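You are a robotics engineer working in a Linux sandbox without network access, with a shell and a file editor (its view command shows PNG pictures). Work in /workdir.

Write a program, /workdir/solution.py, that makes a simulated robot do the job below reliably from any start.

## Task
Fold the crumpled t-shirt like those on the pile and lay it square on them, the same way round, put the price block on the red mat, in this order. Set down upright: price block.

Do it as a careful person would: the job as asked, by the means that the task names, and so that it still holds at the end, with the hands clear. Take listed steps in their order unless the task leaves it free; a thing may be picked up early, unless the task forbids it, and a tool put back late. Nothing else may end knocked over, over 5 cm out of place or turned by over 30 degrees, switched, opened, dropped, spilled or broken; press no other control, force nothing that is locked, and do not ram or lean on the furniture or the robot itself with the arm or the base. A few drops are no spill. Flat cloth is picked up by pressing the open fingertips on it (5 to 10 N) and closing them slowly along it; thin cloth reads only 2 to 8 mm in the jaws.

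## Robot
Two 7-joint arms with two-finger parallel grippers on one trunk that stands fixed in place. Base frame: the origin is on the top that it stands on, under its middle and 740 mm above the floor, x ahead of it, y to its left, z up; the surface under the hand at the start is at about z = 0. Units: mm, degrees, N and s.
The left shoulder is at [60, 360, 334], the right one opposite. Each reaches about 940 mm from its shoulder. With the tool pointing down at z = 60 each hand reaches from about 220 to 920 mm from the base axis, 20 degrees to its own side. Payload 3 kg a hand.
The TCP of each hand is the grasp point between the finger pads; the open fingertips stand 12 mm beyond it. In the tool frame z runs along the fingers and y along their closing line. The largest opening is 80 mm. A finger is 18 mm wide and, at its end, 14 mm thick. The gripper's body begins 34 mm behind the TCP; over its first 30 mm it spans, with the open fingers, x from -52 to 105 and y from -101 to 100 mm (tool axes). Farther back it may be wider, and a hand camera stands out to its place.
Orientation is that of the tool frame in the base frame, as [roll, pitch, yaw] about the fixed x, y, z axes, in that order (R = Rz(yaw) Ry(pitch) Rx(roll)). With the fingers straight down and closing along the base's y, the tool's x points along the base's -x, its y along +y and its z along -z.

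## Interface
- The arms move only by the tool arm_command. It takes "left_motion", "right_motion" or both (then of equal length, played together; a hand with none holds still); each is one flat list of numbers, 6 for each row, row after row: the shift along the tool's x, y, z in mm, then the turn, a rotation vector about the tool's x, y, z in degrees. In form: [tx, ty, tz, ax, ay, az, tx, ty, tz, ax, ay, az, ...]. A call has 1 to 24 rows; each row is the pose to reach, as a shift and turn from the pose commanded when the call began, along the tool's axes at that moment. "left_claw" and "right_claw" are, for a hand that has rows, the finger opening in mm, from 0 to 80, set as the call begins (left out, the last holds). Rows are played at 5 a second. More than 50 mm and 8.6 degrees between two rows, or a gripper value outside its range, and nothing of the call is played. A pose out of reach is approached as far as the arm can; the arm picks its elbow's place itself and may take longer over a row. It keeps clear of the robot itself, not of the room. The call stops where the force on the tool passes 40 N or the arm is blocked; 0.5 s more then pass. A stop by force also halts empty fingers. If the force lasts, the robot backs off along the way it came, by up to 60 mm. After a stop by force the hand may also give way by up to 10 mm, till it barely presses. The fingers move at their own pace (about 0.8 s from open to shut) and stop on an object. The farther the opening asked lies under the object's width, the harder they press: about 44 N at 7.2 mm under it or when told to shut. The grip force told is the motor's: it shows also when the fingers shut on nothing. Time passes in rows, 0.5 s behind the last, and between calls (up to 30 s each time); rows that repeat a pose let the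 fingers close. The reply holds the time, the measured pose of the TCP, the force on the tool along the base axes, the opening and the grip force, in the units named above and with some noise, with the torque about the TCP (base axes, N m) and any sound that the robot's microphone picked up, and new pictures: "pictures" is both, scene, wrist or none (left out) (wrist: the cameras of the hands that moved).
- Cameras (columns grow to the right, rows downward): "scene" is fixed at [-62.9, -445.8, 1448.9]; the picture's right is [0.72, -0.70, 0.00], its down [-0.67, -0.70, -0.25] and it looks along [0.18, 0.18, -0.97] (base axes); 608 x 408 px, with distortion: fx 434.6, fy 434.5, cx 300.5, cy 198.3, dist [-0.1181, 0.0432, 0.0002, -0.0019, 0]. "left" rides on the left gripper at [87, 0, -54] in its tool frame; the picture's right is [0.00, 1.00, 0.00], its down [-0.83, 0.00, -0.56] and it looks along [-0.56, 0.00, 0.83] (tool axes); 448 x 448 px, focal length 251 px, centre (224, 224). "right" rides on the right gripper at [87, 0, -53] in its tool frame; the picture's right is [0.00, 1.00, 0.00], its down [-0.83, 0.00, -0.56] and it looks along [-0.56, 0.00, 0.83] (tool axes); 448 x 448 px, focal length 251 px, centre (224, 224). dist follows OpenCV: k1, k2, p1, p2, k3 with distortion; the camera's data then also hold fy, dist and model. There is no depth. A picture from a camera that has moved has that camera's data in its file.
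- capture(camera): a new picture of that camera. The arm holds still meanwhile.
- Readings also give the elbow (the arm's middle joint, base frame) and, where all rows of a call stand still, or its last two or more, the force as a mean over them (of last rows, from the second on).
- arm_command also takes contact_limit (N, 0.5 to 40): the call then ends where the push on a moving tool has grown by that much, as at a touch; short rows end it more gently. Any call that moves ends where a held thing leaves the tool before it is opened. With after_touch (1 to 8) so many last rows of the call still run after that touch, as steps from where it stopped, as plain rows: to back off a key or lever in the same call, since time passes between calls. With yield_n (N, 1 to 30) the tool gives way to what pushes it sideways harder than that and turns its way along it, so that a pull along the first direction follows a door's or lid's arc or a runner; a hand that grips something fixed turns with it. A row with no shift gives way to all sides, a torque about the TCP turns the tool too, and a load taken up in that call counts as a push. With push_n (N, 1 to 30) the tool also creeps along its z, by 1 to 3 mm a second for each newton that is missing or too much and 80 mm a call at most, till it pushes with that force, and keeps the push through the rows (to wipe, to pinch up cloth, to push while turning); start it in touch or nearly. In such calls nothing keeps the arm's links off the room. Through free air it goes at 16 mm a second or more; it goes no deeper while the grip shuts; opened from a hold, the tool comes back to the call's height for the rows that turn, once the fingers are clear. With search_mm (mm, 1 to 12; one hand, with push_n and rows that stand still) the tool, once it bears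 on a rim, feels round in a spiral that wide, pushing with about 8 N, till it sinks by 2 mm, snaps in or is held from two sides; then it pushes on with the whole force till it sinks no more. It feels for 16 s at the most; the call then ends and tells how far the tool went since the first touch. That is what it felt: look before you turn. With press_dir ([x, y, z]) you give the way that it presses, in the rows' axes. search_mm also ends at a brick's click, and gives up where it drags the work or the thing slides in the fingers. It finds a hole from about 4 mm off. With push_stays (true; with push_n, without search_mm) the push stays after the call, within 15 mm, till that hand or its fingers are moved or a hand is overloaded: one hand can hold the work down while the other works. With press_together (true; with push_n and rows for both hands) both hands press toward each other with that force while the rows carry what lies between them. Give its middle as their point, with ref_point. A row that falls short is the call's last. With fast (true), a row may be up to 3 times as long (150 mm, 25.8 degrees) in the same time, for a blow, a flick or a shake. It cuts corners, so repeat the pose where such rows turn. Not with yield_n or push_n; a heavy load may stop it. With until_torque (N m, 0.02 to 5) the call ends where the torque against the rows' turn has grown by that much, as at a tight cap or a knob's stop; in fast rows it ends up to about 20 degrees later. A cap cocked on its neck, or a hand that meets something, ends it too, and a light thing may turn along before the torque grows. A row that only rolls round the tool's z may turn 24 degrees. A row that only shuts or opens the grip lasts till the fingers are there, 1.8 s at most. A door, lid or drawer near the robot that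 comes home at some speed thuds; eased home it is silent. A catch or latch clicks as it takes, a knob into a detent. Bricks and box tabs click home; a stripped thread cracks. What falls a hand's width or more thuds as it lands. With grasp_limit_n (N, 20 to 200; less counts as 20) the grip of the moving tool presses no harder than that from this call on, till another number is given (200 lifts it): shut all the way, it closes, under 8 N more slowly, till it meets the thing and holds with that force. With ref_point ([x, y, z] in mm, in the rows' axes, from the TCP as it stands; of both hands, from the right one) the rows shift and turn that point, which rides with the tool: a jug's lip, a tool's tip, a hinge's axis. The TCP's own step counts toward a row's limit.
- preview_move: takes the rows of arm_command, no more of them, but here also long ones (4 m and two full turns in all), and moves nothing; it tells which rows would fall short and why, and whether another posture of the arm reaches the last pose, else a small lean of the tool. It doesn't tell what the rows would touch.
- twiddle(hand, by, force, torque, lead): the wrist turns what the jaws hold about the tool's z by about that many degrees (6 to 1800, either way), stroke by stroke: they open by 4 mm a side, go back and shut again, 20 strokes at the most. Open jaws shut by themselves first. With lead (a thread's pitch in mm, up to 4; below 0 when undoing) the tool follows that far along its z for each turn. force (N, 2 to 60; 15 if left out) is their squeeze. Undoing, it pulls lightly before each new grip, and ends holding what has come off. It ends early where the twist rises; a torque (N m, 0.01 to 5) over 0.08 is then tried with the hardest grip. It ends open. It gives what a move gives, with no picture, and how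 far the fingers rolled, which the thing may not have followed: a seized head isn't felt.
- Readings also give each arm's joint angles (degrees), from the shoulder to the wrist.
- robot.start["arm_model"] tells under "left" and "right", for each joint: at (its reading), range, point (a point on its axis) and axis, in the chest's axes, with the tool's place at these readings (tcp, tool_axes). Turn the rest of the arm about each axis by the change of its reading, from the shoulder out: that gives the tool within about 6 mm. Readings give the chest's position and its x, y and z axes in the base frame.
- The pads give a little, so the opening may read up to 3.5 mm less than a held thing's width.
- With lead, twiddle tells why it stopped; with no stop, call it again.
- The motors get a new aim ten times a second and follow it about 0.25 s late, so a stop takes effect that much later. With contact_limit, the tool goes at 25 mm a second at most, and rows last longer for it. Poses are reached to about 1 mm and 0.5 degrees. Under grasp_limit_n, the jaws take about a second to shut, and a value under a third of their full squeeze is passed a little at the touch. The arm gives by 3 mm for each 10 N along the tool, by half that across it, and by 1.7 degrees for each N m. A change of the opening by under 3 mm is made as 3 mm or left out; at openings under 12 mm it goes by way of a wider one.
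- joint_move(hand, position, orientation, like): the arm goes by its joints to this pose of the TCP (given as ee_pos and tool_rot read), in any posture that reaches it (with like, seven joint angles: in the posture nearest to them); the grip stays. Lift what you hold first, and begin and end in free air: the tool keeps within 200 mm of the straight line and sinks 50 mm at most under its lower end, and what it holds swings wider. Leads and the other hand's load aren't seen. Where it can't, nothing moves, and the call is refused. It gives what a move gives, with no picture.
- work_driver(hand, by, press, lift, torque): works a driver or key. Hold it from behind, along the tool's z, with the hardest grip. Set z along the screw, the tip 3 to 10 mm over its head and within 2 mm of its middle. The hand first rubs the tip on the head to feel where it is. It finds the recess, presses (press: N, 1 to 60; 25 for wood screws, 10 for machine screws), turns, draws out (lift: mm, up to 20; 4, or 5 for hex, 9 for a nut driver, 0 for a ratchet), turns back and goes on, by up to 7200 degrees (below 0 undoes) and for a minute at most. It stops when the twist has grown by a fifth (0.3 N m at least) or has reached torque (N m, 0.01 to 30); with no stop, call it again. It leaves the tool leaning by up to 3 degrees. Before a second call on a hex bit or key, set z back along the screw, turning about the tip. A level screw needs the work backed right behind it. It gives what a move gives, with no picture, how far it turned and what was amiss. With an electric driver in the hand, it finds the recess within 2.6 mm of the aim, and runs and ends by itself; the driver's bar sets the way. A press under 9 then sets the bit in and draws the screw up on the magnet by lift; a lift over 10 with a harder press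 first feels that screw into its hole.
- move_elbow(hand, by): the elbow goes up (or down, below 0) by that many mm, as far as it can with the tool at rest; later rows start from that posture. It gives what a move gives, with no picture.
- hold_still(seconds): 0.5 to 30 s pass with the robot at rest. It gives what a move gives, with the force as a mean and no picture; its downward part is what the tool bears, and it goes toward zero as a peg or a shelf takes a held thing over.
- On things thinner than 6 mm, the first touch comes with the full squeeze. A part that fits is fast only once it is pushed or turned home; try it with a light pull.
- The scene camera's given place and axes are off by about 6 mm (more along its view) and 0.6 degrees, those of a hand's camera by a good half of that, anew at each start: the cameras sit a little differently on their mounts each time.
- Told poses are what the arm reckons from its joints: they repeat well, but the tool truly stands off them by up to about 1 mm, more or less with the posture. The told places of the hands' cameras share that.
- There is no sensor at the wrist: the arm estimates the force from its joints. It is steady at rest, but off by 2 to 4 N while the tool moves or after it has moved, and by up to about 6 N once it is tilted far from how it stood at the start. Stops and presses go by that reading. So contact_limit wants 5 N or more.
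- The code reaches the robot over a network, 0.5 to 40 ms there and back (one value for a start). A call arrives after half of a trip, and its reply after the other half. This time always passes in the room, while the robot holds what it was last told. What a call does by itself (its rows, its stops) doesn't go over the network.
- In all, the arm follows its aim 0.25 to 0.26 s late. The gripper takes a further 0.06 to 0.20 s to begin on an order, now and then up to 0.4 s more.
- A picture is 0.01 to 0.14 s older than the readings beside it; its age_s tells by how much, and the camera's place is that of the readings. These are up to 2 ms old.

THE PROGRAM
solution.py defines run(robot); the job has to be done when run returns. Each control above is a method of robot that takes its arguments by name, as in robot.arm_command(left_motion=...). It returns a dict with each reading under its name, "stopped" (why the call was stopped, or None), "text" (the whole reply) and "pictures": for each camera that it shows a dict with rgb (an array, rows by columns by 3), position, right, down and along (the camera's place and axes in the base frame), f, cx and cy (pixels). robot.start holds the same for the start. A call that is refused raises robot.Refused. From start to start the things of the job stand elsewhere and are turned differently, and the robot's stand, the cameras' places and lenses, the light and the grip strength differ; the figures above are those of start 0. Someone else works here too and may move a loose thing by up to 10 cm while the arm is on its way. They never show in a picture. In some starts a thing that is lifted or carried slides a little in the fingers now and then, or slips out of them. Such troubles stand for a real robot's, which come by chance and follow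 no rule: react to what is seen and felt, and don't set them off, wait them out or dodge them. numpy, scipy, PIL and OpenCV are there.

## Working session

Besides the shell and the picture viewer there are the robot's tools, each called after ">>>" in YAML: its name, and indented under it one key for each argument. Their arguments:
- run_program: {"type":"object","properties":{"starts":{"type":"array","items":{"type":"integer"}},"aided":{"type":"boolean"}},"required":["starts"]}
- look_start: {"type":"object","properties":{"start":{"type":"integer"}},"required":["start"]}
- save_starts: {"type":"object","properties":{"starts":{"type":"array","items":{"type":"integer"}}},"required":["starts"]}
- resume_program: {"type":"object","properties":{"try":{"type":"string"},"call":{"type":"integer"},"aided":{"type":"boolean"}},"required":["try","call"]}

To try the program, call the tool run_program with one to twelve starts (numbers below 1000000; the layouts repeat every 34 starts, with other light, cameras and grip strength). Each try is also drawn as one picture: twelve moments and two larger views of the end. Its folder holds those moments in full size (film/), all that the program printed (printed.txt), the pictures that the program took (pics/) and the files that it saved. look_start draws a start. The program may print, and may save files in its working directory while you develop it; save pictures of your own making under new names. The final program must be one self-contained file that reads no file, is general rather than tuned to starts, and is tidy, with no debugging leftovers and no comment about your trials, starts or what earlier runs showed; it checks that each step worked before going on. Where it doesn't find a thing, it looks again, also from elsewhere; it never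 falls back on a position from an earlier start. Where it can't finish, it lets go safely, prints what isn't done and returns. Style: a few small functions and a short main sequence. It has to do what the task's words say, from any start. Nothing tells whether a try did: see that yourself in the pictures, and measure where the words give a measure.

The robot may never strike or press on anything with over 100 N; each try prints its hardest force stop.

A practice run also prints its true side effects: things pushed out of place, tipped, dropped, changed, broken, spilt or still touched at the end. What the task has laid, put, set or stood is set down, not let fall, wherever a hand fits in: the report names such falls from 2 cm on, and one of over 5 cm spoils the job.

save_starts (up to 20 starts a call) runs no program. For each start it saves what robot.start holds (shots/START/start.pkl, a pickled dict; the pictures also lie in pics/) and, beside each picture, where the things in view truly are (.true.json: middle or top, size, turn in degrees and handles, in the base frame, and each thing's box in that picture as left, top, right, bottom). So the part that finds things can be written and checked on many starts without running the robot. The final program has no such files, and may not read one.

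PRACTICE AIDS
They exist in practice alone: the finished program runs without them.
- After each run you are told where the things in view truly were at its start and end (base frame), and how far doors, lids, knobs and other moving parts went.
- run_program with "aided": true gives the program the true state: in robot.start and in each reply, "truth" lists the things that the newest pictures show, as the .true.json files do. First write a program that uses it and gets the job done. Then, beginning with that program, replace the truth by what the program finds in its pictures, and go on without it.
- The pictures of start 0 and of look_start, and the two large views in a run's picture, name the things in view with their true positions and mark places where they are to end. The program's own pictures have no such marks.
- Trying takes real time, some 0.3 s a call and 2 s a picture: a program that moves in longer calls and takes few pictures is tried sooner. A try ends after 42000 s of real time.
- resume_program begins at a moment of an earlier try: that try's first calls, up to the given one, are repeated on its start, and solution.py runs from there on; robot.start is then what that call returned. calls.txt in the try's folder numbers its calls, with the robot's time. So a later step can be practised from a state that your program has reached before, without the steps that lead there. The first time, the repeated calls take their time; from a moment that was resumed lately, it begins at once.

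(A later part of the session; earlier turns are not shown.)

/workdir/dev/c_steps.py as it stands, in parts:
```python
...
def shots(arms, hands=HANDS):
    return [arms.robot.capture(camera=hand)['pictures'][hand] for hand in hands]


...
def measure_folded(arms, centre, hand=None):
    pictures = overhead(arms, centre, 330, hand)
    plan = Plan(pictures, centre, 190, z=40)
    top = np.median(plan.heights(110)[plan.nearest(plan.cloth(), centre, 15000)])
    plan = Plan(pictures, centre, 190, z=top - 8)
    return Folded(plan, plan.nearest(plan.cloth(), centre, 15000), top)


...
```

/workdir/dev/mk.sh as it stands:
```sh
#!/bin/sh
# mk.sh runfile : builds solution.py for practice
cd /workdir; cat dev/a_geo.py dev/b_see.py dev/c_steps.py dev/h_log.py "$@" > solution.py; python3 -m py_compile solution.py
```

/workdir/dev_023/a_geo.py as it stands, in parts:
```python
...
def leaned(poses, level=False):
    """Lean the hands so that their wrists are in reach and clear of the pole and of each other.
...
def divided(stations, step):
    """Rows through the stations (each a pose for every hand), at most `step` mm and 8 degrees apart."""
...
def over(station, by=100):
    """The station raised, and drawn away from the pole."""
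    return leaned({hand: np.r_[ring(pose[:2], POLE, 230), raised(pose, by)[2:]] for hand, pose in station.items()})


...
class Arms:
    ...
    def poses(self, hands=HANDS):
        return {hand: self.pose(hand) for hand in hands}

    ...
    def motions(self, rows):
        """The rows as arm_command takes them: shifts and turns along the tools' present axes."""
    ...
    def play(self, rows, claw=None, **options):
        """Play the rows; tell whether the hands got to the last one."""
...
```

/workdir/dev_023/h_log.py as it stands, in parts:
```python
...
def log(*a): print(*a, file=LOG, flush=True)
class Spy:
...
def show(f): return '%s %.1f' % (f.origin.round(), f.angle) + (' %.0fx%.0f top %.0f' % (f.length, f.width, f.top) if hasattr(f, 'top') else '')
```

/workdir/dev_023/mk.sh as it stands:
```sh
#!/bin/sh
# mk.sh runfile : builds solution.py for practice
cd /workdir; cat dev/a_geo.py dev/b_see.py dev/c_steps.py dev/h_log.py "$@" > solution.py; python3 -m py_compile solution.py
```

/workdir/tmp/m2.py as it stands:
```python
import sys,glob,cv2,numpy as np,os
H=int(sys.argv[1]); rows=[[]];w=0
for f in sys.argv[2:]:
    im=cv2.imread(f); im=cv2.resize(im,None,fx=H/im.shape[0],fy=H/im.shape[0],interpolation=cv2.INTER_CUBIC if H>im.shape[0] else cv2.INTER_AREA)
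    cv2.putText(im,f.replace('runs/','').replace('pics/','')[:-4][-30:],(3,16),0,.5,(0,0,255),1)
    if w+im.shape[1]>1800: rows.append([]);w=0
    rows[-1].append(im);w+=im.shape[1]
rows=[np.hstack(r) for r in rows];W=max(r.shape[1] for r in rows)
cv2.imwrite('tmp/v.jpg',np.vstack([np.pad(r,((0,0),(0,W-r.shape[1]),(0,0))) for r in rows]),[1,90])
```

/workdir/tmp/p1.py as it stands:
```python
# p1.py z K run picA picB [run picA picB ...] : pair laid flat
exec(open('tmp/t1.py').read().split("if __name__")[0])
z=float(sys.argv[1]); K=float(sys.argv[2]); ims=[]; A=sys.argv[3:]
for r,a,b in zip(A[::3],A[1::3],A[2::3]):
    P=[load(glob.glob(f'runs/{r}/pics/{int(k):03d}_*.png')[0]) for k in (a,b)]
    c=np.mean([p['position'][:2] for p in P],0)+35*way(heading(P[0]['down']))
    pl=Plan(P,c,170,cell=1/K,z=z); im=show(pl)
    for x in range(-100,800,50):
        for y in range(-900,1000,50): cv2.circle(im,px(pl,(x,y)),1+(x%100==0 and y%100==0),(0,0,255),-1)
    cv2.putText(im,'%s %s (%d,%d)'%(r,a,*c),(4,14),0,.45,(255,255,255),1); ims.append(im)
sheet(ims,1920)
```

View /workdir/tmp/v.jpg

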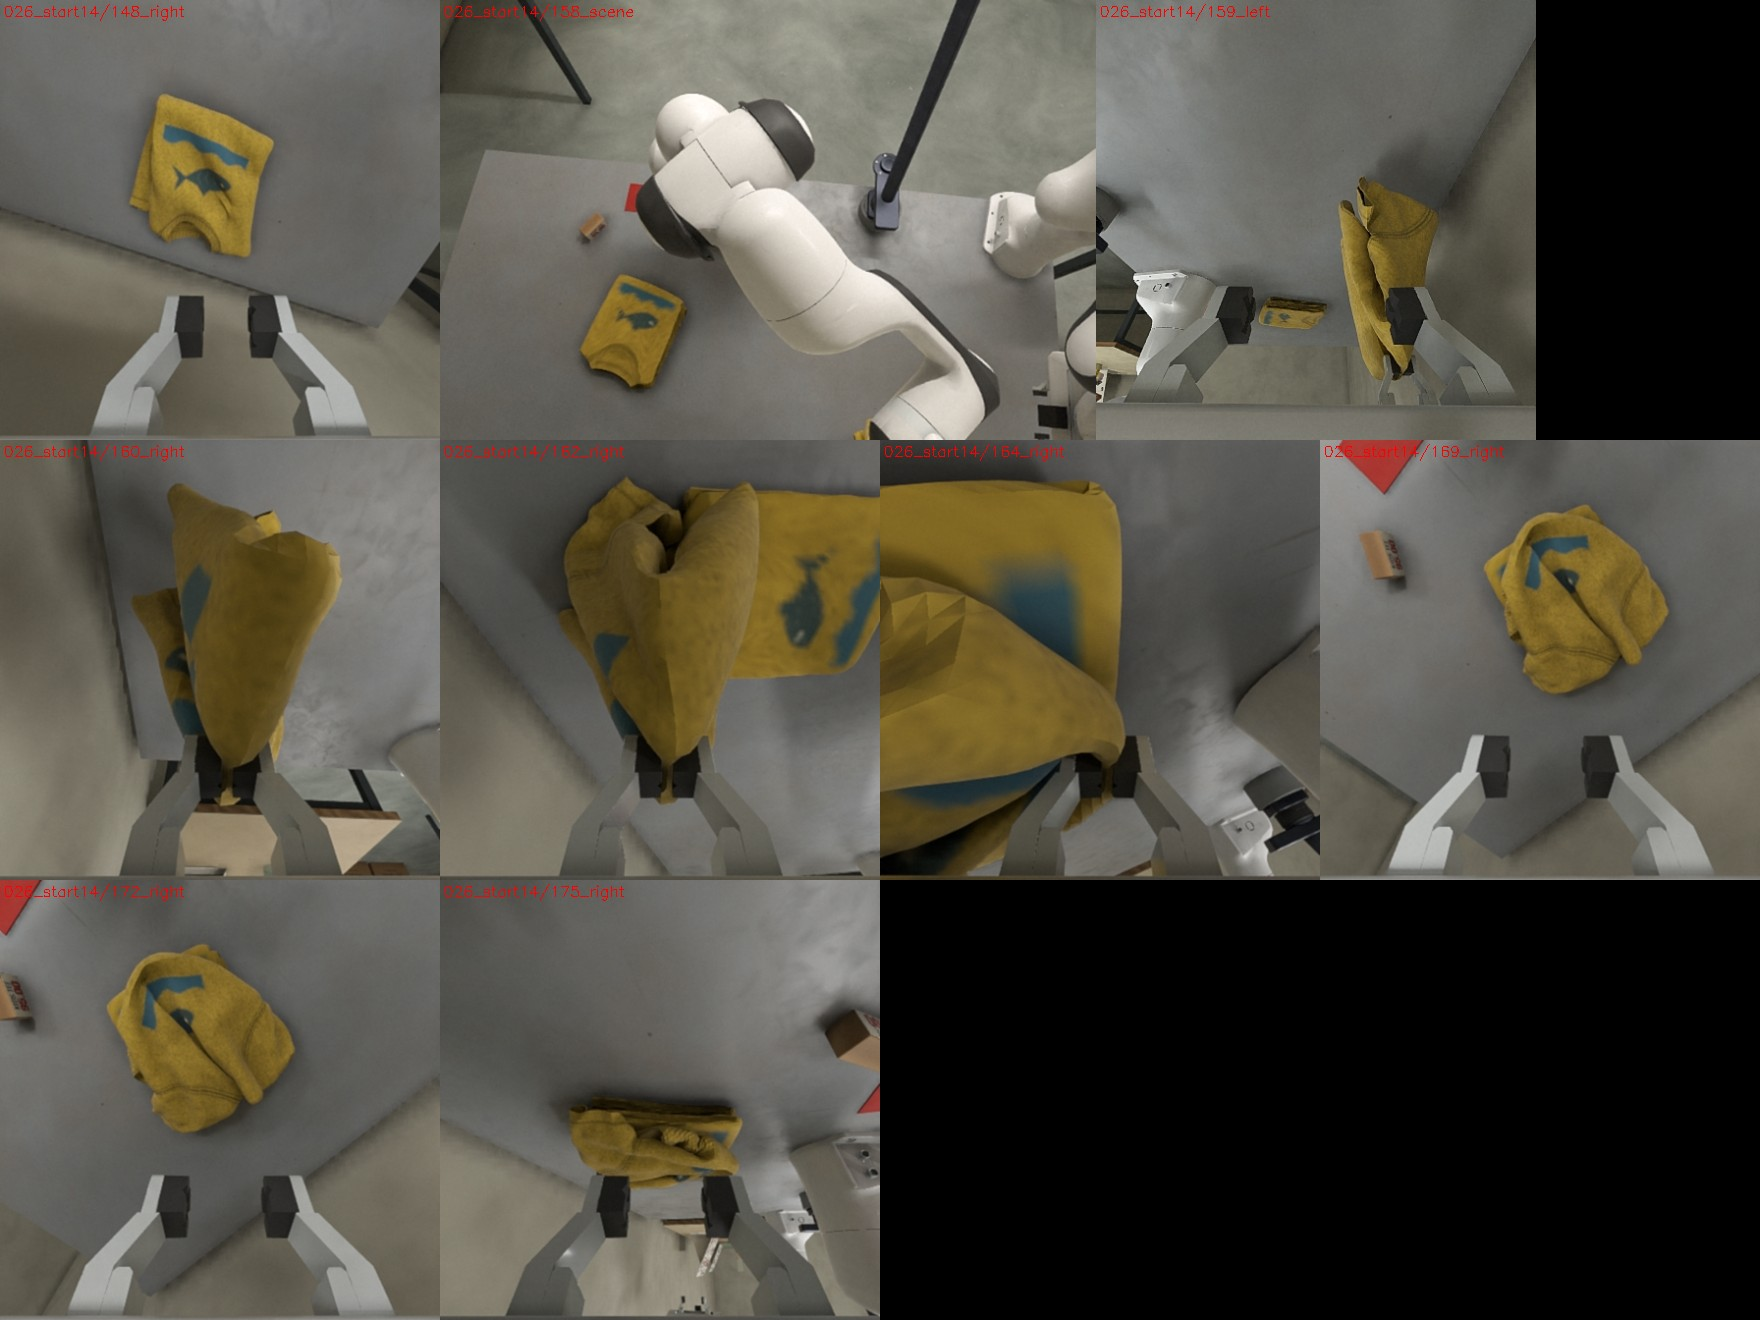

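```bash
cd /workdir; R=runs/026_start14; grep -A2 -E "^(29|30) " $R/log.txt | cut -c1-260; ls $R/film; tail -45 $R/calls.txt | head -20 | cut -c1-200; python3 tmp/p1.py 20 1.8 024_start14 145 148 025_start14 145 148 026_start14 145 148
```

```text
29 arm 20  t=168.0 real=216  l(557 73 32) F1 o6.8 j27,120,-30 r(559 -76 30) F0 o3.5 j38,119,-43
30 arm 9  t=175.3 real=354  l(590 73 142) F-1 o17.8 j10,127,-44 r(590 -74 142) F-1 o18.4 j27,126,-55
32 arm 19  t=180.4 real=387  l(330 639 481) F-1 o17.8 j-10,134,-19 r(536 -26 330) F0 o18.4 j42,95,-7
33 shot right [([[589, 28, 10], [580, -20, 7], [495, -64, 14], [600, 55, 16]], [616.0, 40.0, 3.0], 0.28, 46.0)]
00_120s.png
01_127s.png
02_135s.png
03_146s.png
04_156s.png
05_168s.png
06_168s.png
07_180s.png
08_191s.png
09_195s.png
10_209s.png
11_215s.png
103 150.7 s move_elbow
104 152.4 s move_elbow
105 152.4 s capture
106 152.4 s capture
107 153.0 s preview_move
108 153.1 s preview_move
109 155.6 s arm_command
110 156.4 s move_elbow
111 157.2 s move_elbow
112 159.8 s arm_command
113 161.3 s arm_command
114 163.4 s arm_command
115 168.0 s arm_command
116 175.3 s arm_command
117 175.3 s preview_move
118 180.4 s arm_command
119 180.4 s capture
120 180.5 s preview_move
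121 181.8 s arm_command
122 181.8 s capture
```

View /workdir/tmp/v.jpg

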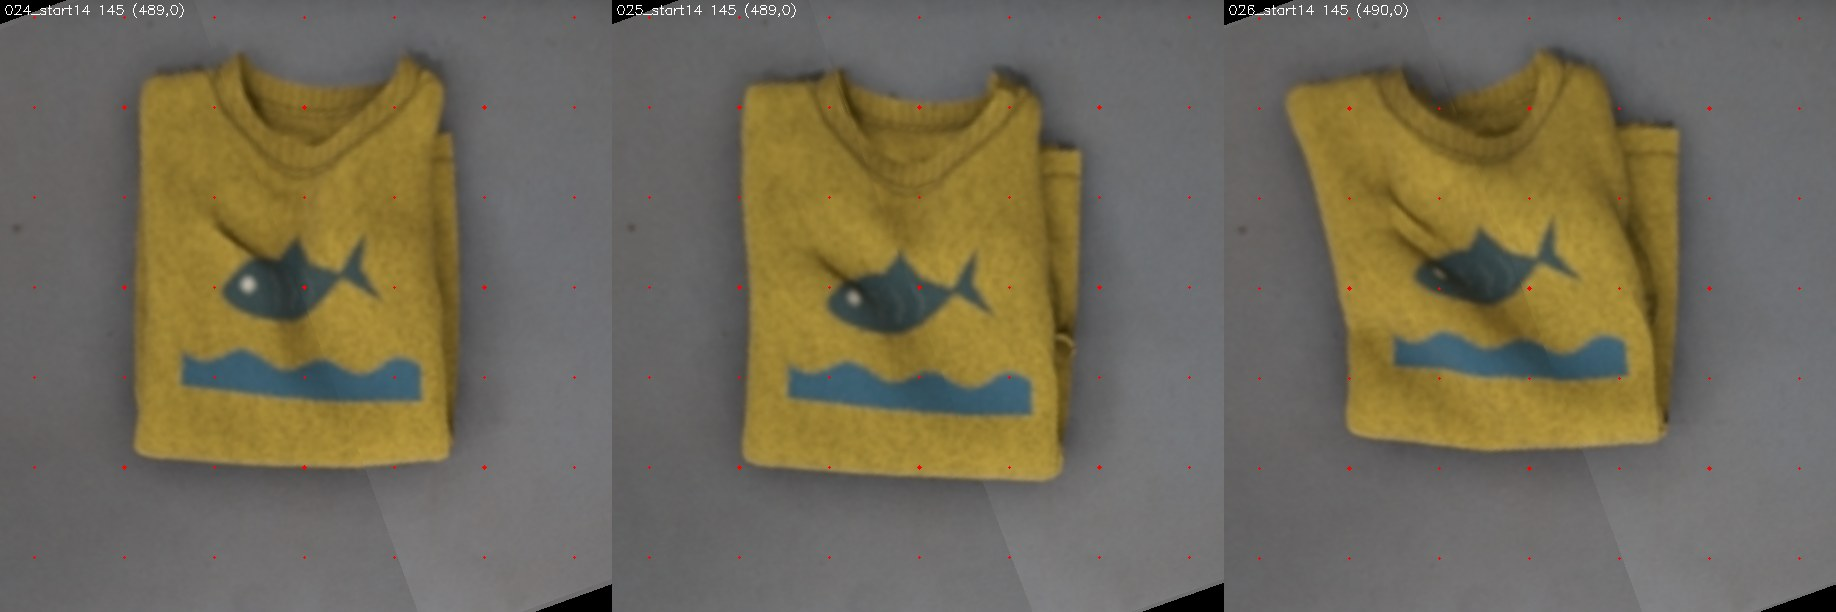

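```bash
cd /workdir; cat > dev/r4.py <<'E'
def run(robot):
    robot = Spy(robot); arms = Arms(robot)
    now = arms.poses(); log(now)
    wipe = leaned({h: np.r_[p[0] + 32, p[1], 42, p[3], 22, 0] for h, p in now.items()}); log(wipe)
    rows = [now] * 3 + divided([now, wipe], 15) + divided([wipe, over(wipe)], 35)
    log(robot.preview_move(**arms.motions(rows))['text'])
    for i, row in enumerate(rows):
        arms.play([row], claw=18); log('   ', arms.reading['left_joint angles'], arms.reading['right_joint angles'])
        if i in (2, 5, 6, 8): shots(arms)
    packet = measure_folded(arms, np.array([490., 0]), 'right')
    log('packet', show(packet))
E
dev/mk.sh dev/r4.py
```

```text
(no output)
```

>>> resume_program:
  try: "026_start14"
  call: 115
  aided: true

```text
start 14: the program ran to its end; ended at 187 s after 25 calls; force stops 0; side effects: none; picture: runs/027_start14/film.png
truly, at the start (base frame, mm): yellow t-shirt middle [204.0, -81.0, 28.0], its own corners (two of the hem, then the upper outer ends) [[138.0, -74.0, 2.0], [182.0, -155.0, 2.0], [217.0, -176.0, 1.0], [146.0, -7.0, 1.0]], the middle of its top edge [305.0, -83.0, 2.0], 20% lying open; price block middle [116.0, -693.0, 17.0], turned 145.0 degrees; red mat top [25.0, -575.0, 3.0], turned -90.0 degrees; folded yellow t-shirt middle [352.0, -546.0, 31.0], turned -106.0 degrees
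truly, at the end (base frame, mm): yellow t-shirt middle [533.0, 46.0, 15.0], its own corners (two of the hem, then the upper outer ends) [[592.0, 28.0, 9.0], [581.0, -21.0, 8.0], [501.0, -64.0, 15.0], [626.0, 129.0, 12.0]], the middle of its top edge [645.0, 118.0, 2.0], 31% lying open; price block middle [116.0, -693.0, 17.0], turned 145.0 degrees; red mat top [25.0, -575.0, 3.0], turned -90.0 degrees
```

```bash
cd /workdir; R=$(ls -d runs/* | tail -1); cut -c1-240 $R/log.txt | grep -v shot | grep -v "out of reach" | head -40; python3 tmp/m2.py 440 $(ls $R/pics/*.png | tail -10)
```

```text
{'left': array([ 5.56900000e+02,  7.29000000e+01,  3.22000000e+01, -8.98000000e+01,
        1.36135405e-02, -3.89997624e+00]), 'right': array([ 5.58800000e+02, -7.63000000e+01,  2.95000000e+01,  9.04131087e+01,
       -2.52926651e-01,  7.49838645e+00])}
{'left': array([588.9       ,  72.9       ,  42.        , -89.8       ,
        22.09358106,  -7.34857581]), 'right': array([590.8       , -76.3       ,  42.        ,  90.41310871,
        21.95320947,   3.67428791])}
every row is in reach
2 arm 1  t=173.6 real=95  l(557 73 32) F0 o17.8 j27,120,-30 r(559 -76 30) F-1 o18.4 j38,119,-43
    [-0.6, 38.6, 27.5, 120.2, -30.9, 26.4, -40.4] [-13.5, 44.3, 38.6, 119.7, -43.2, 27.7, -35.2]
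3 arm 1  t=174.3 real=107  l(557 73 32) F0 o17.8 j27,120,-30 r(559 -75 30) F-1 o18.4 j38,119,-43
    [-0.6, 38.6, 27.5, 120.2, -30.9, 26.4, -40.4] [-13.4, 44.4, 38.6, 119.6, -43.1, 27.7, -35.2]
4 arm 1  t=175.0 real=119  l(558 73 32) F0 o17.8 j27,120,-30 r(559 -76 30) F-1 o18.4 j38,119,-43
    [-0.6, 38.7, 27.6, 120.0, -30.8, 26.5, -40.4] [-13.6, 44.3, 38.6, 119.7, -43.1, 27.7, -35.3]
7 arm 1  t=175.8 real=134  l(564 73 34) F-1 o17.8 j23,121,-35 r(567 -77 33) F-1 o18.4 j35,120,-49
    [2.6, 37.2, 23.4, 121.8, -35.5, 19.9, -36.0] [-10.6, 42.5, 35.0, 120.3, -49.8, 23.3, -28.8]
8 arm 1  t=176.6 real=149  l(573 73 37) F0 o17.8 j16,122,-41 r(575 -76 35) F0 o18.4 j28,120,-57
    [8.1, 36.1, 16.7, 122.6, -41.5, 13.0, -29.3] [-4.8, 40.1, 28.6, 120.4, -57.2, 18.7, -20.5]
9 arm 1  t=177.3 real=162  l(581 73 40) F-1 o17.8 j7,122,-48 r(583 -76 39) F-2 o18.4 j22,119,-65
    [15.5, 35.6, 7.9, 122.7, -48.1, 6.3, -21.4] [1.2, 38.4, 22.1, 119.8, -65.2, 15.2, -11.0]
12 arm 1  t=178.1 real=177  l(589 73 42) F-2 o17.8 j-6,122,-55 r(591 -76 42) F-1 o18.4 j15,118,-75
    [27.6, 36.3, -6.2, 122.1, -55.7, -2.5, -10.4] [7.7, 37.2, 15.2, 118.4, -75.9, 12.8, 0.7]
15 arm 1  t=178.8 real=191  l(589 72 75) F-1 o17.8 j-1,124,-53 r(590 -76 74) F0 o18.4 j18,121,-70
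    [23.4, 31.1, -1.0, 124.5, -53.6, 1.8, -14.1] [5.3, 32.7, 18.1, 121.3, -70.8, 14.0, -4.2]
16 arm 1  t=179.5 real=200  l(588 73 109) F-1 o17.8 j5,127,-48 r(591 -76 110) F-1 o18.4 j22,124,-63
    [17.3, 26.2, 5.9, 127.0, -48.8, 5.2, -20.0] [1.6, 28.1, 22.5, 124.1, -63.2, 15.5, -11.3]
19 arm 1  t=180.4 real=213  l(590 72 142) F-1 o17.8 j13,128,-41 r(591 -76 141) F-1 o18.4 j26,125,-55
    [11.3, 21.8, 13.3, 128.4, -41.9, 9.7, -26.6] [-1.5, 24.1, 26.8, 125.6, -55.8, 18.3, -17.5]
21 arm 19  t=185.5 real=243  l(331 639 480) F-2 o17.8 j-3,134,-14 r(535 -26 330) F-1 o18.4 j38,95,-6
24 arm 4  t=187.0 real=247  l(331 639 480) F-2 o17.8 j-3,134,-14 r(509 49 331) F-1 o18.4 j41,89,-9
packet [543.  46.] 97.3 269x215 top 26
```

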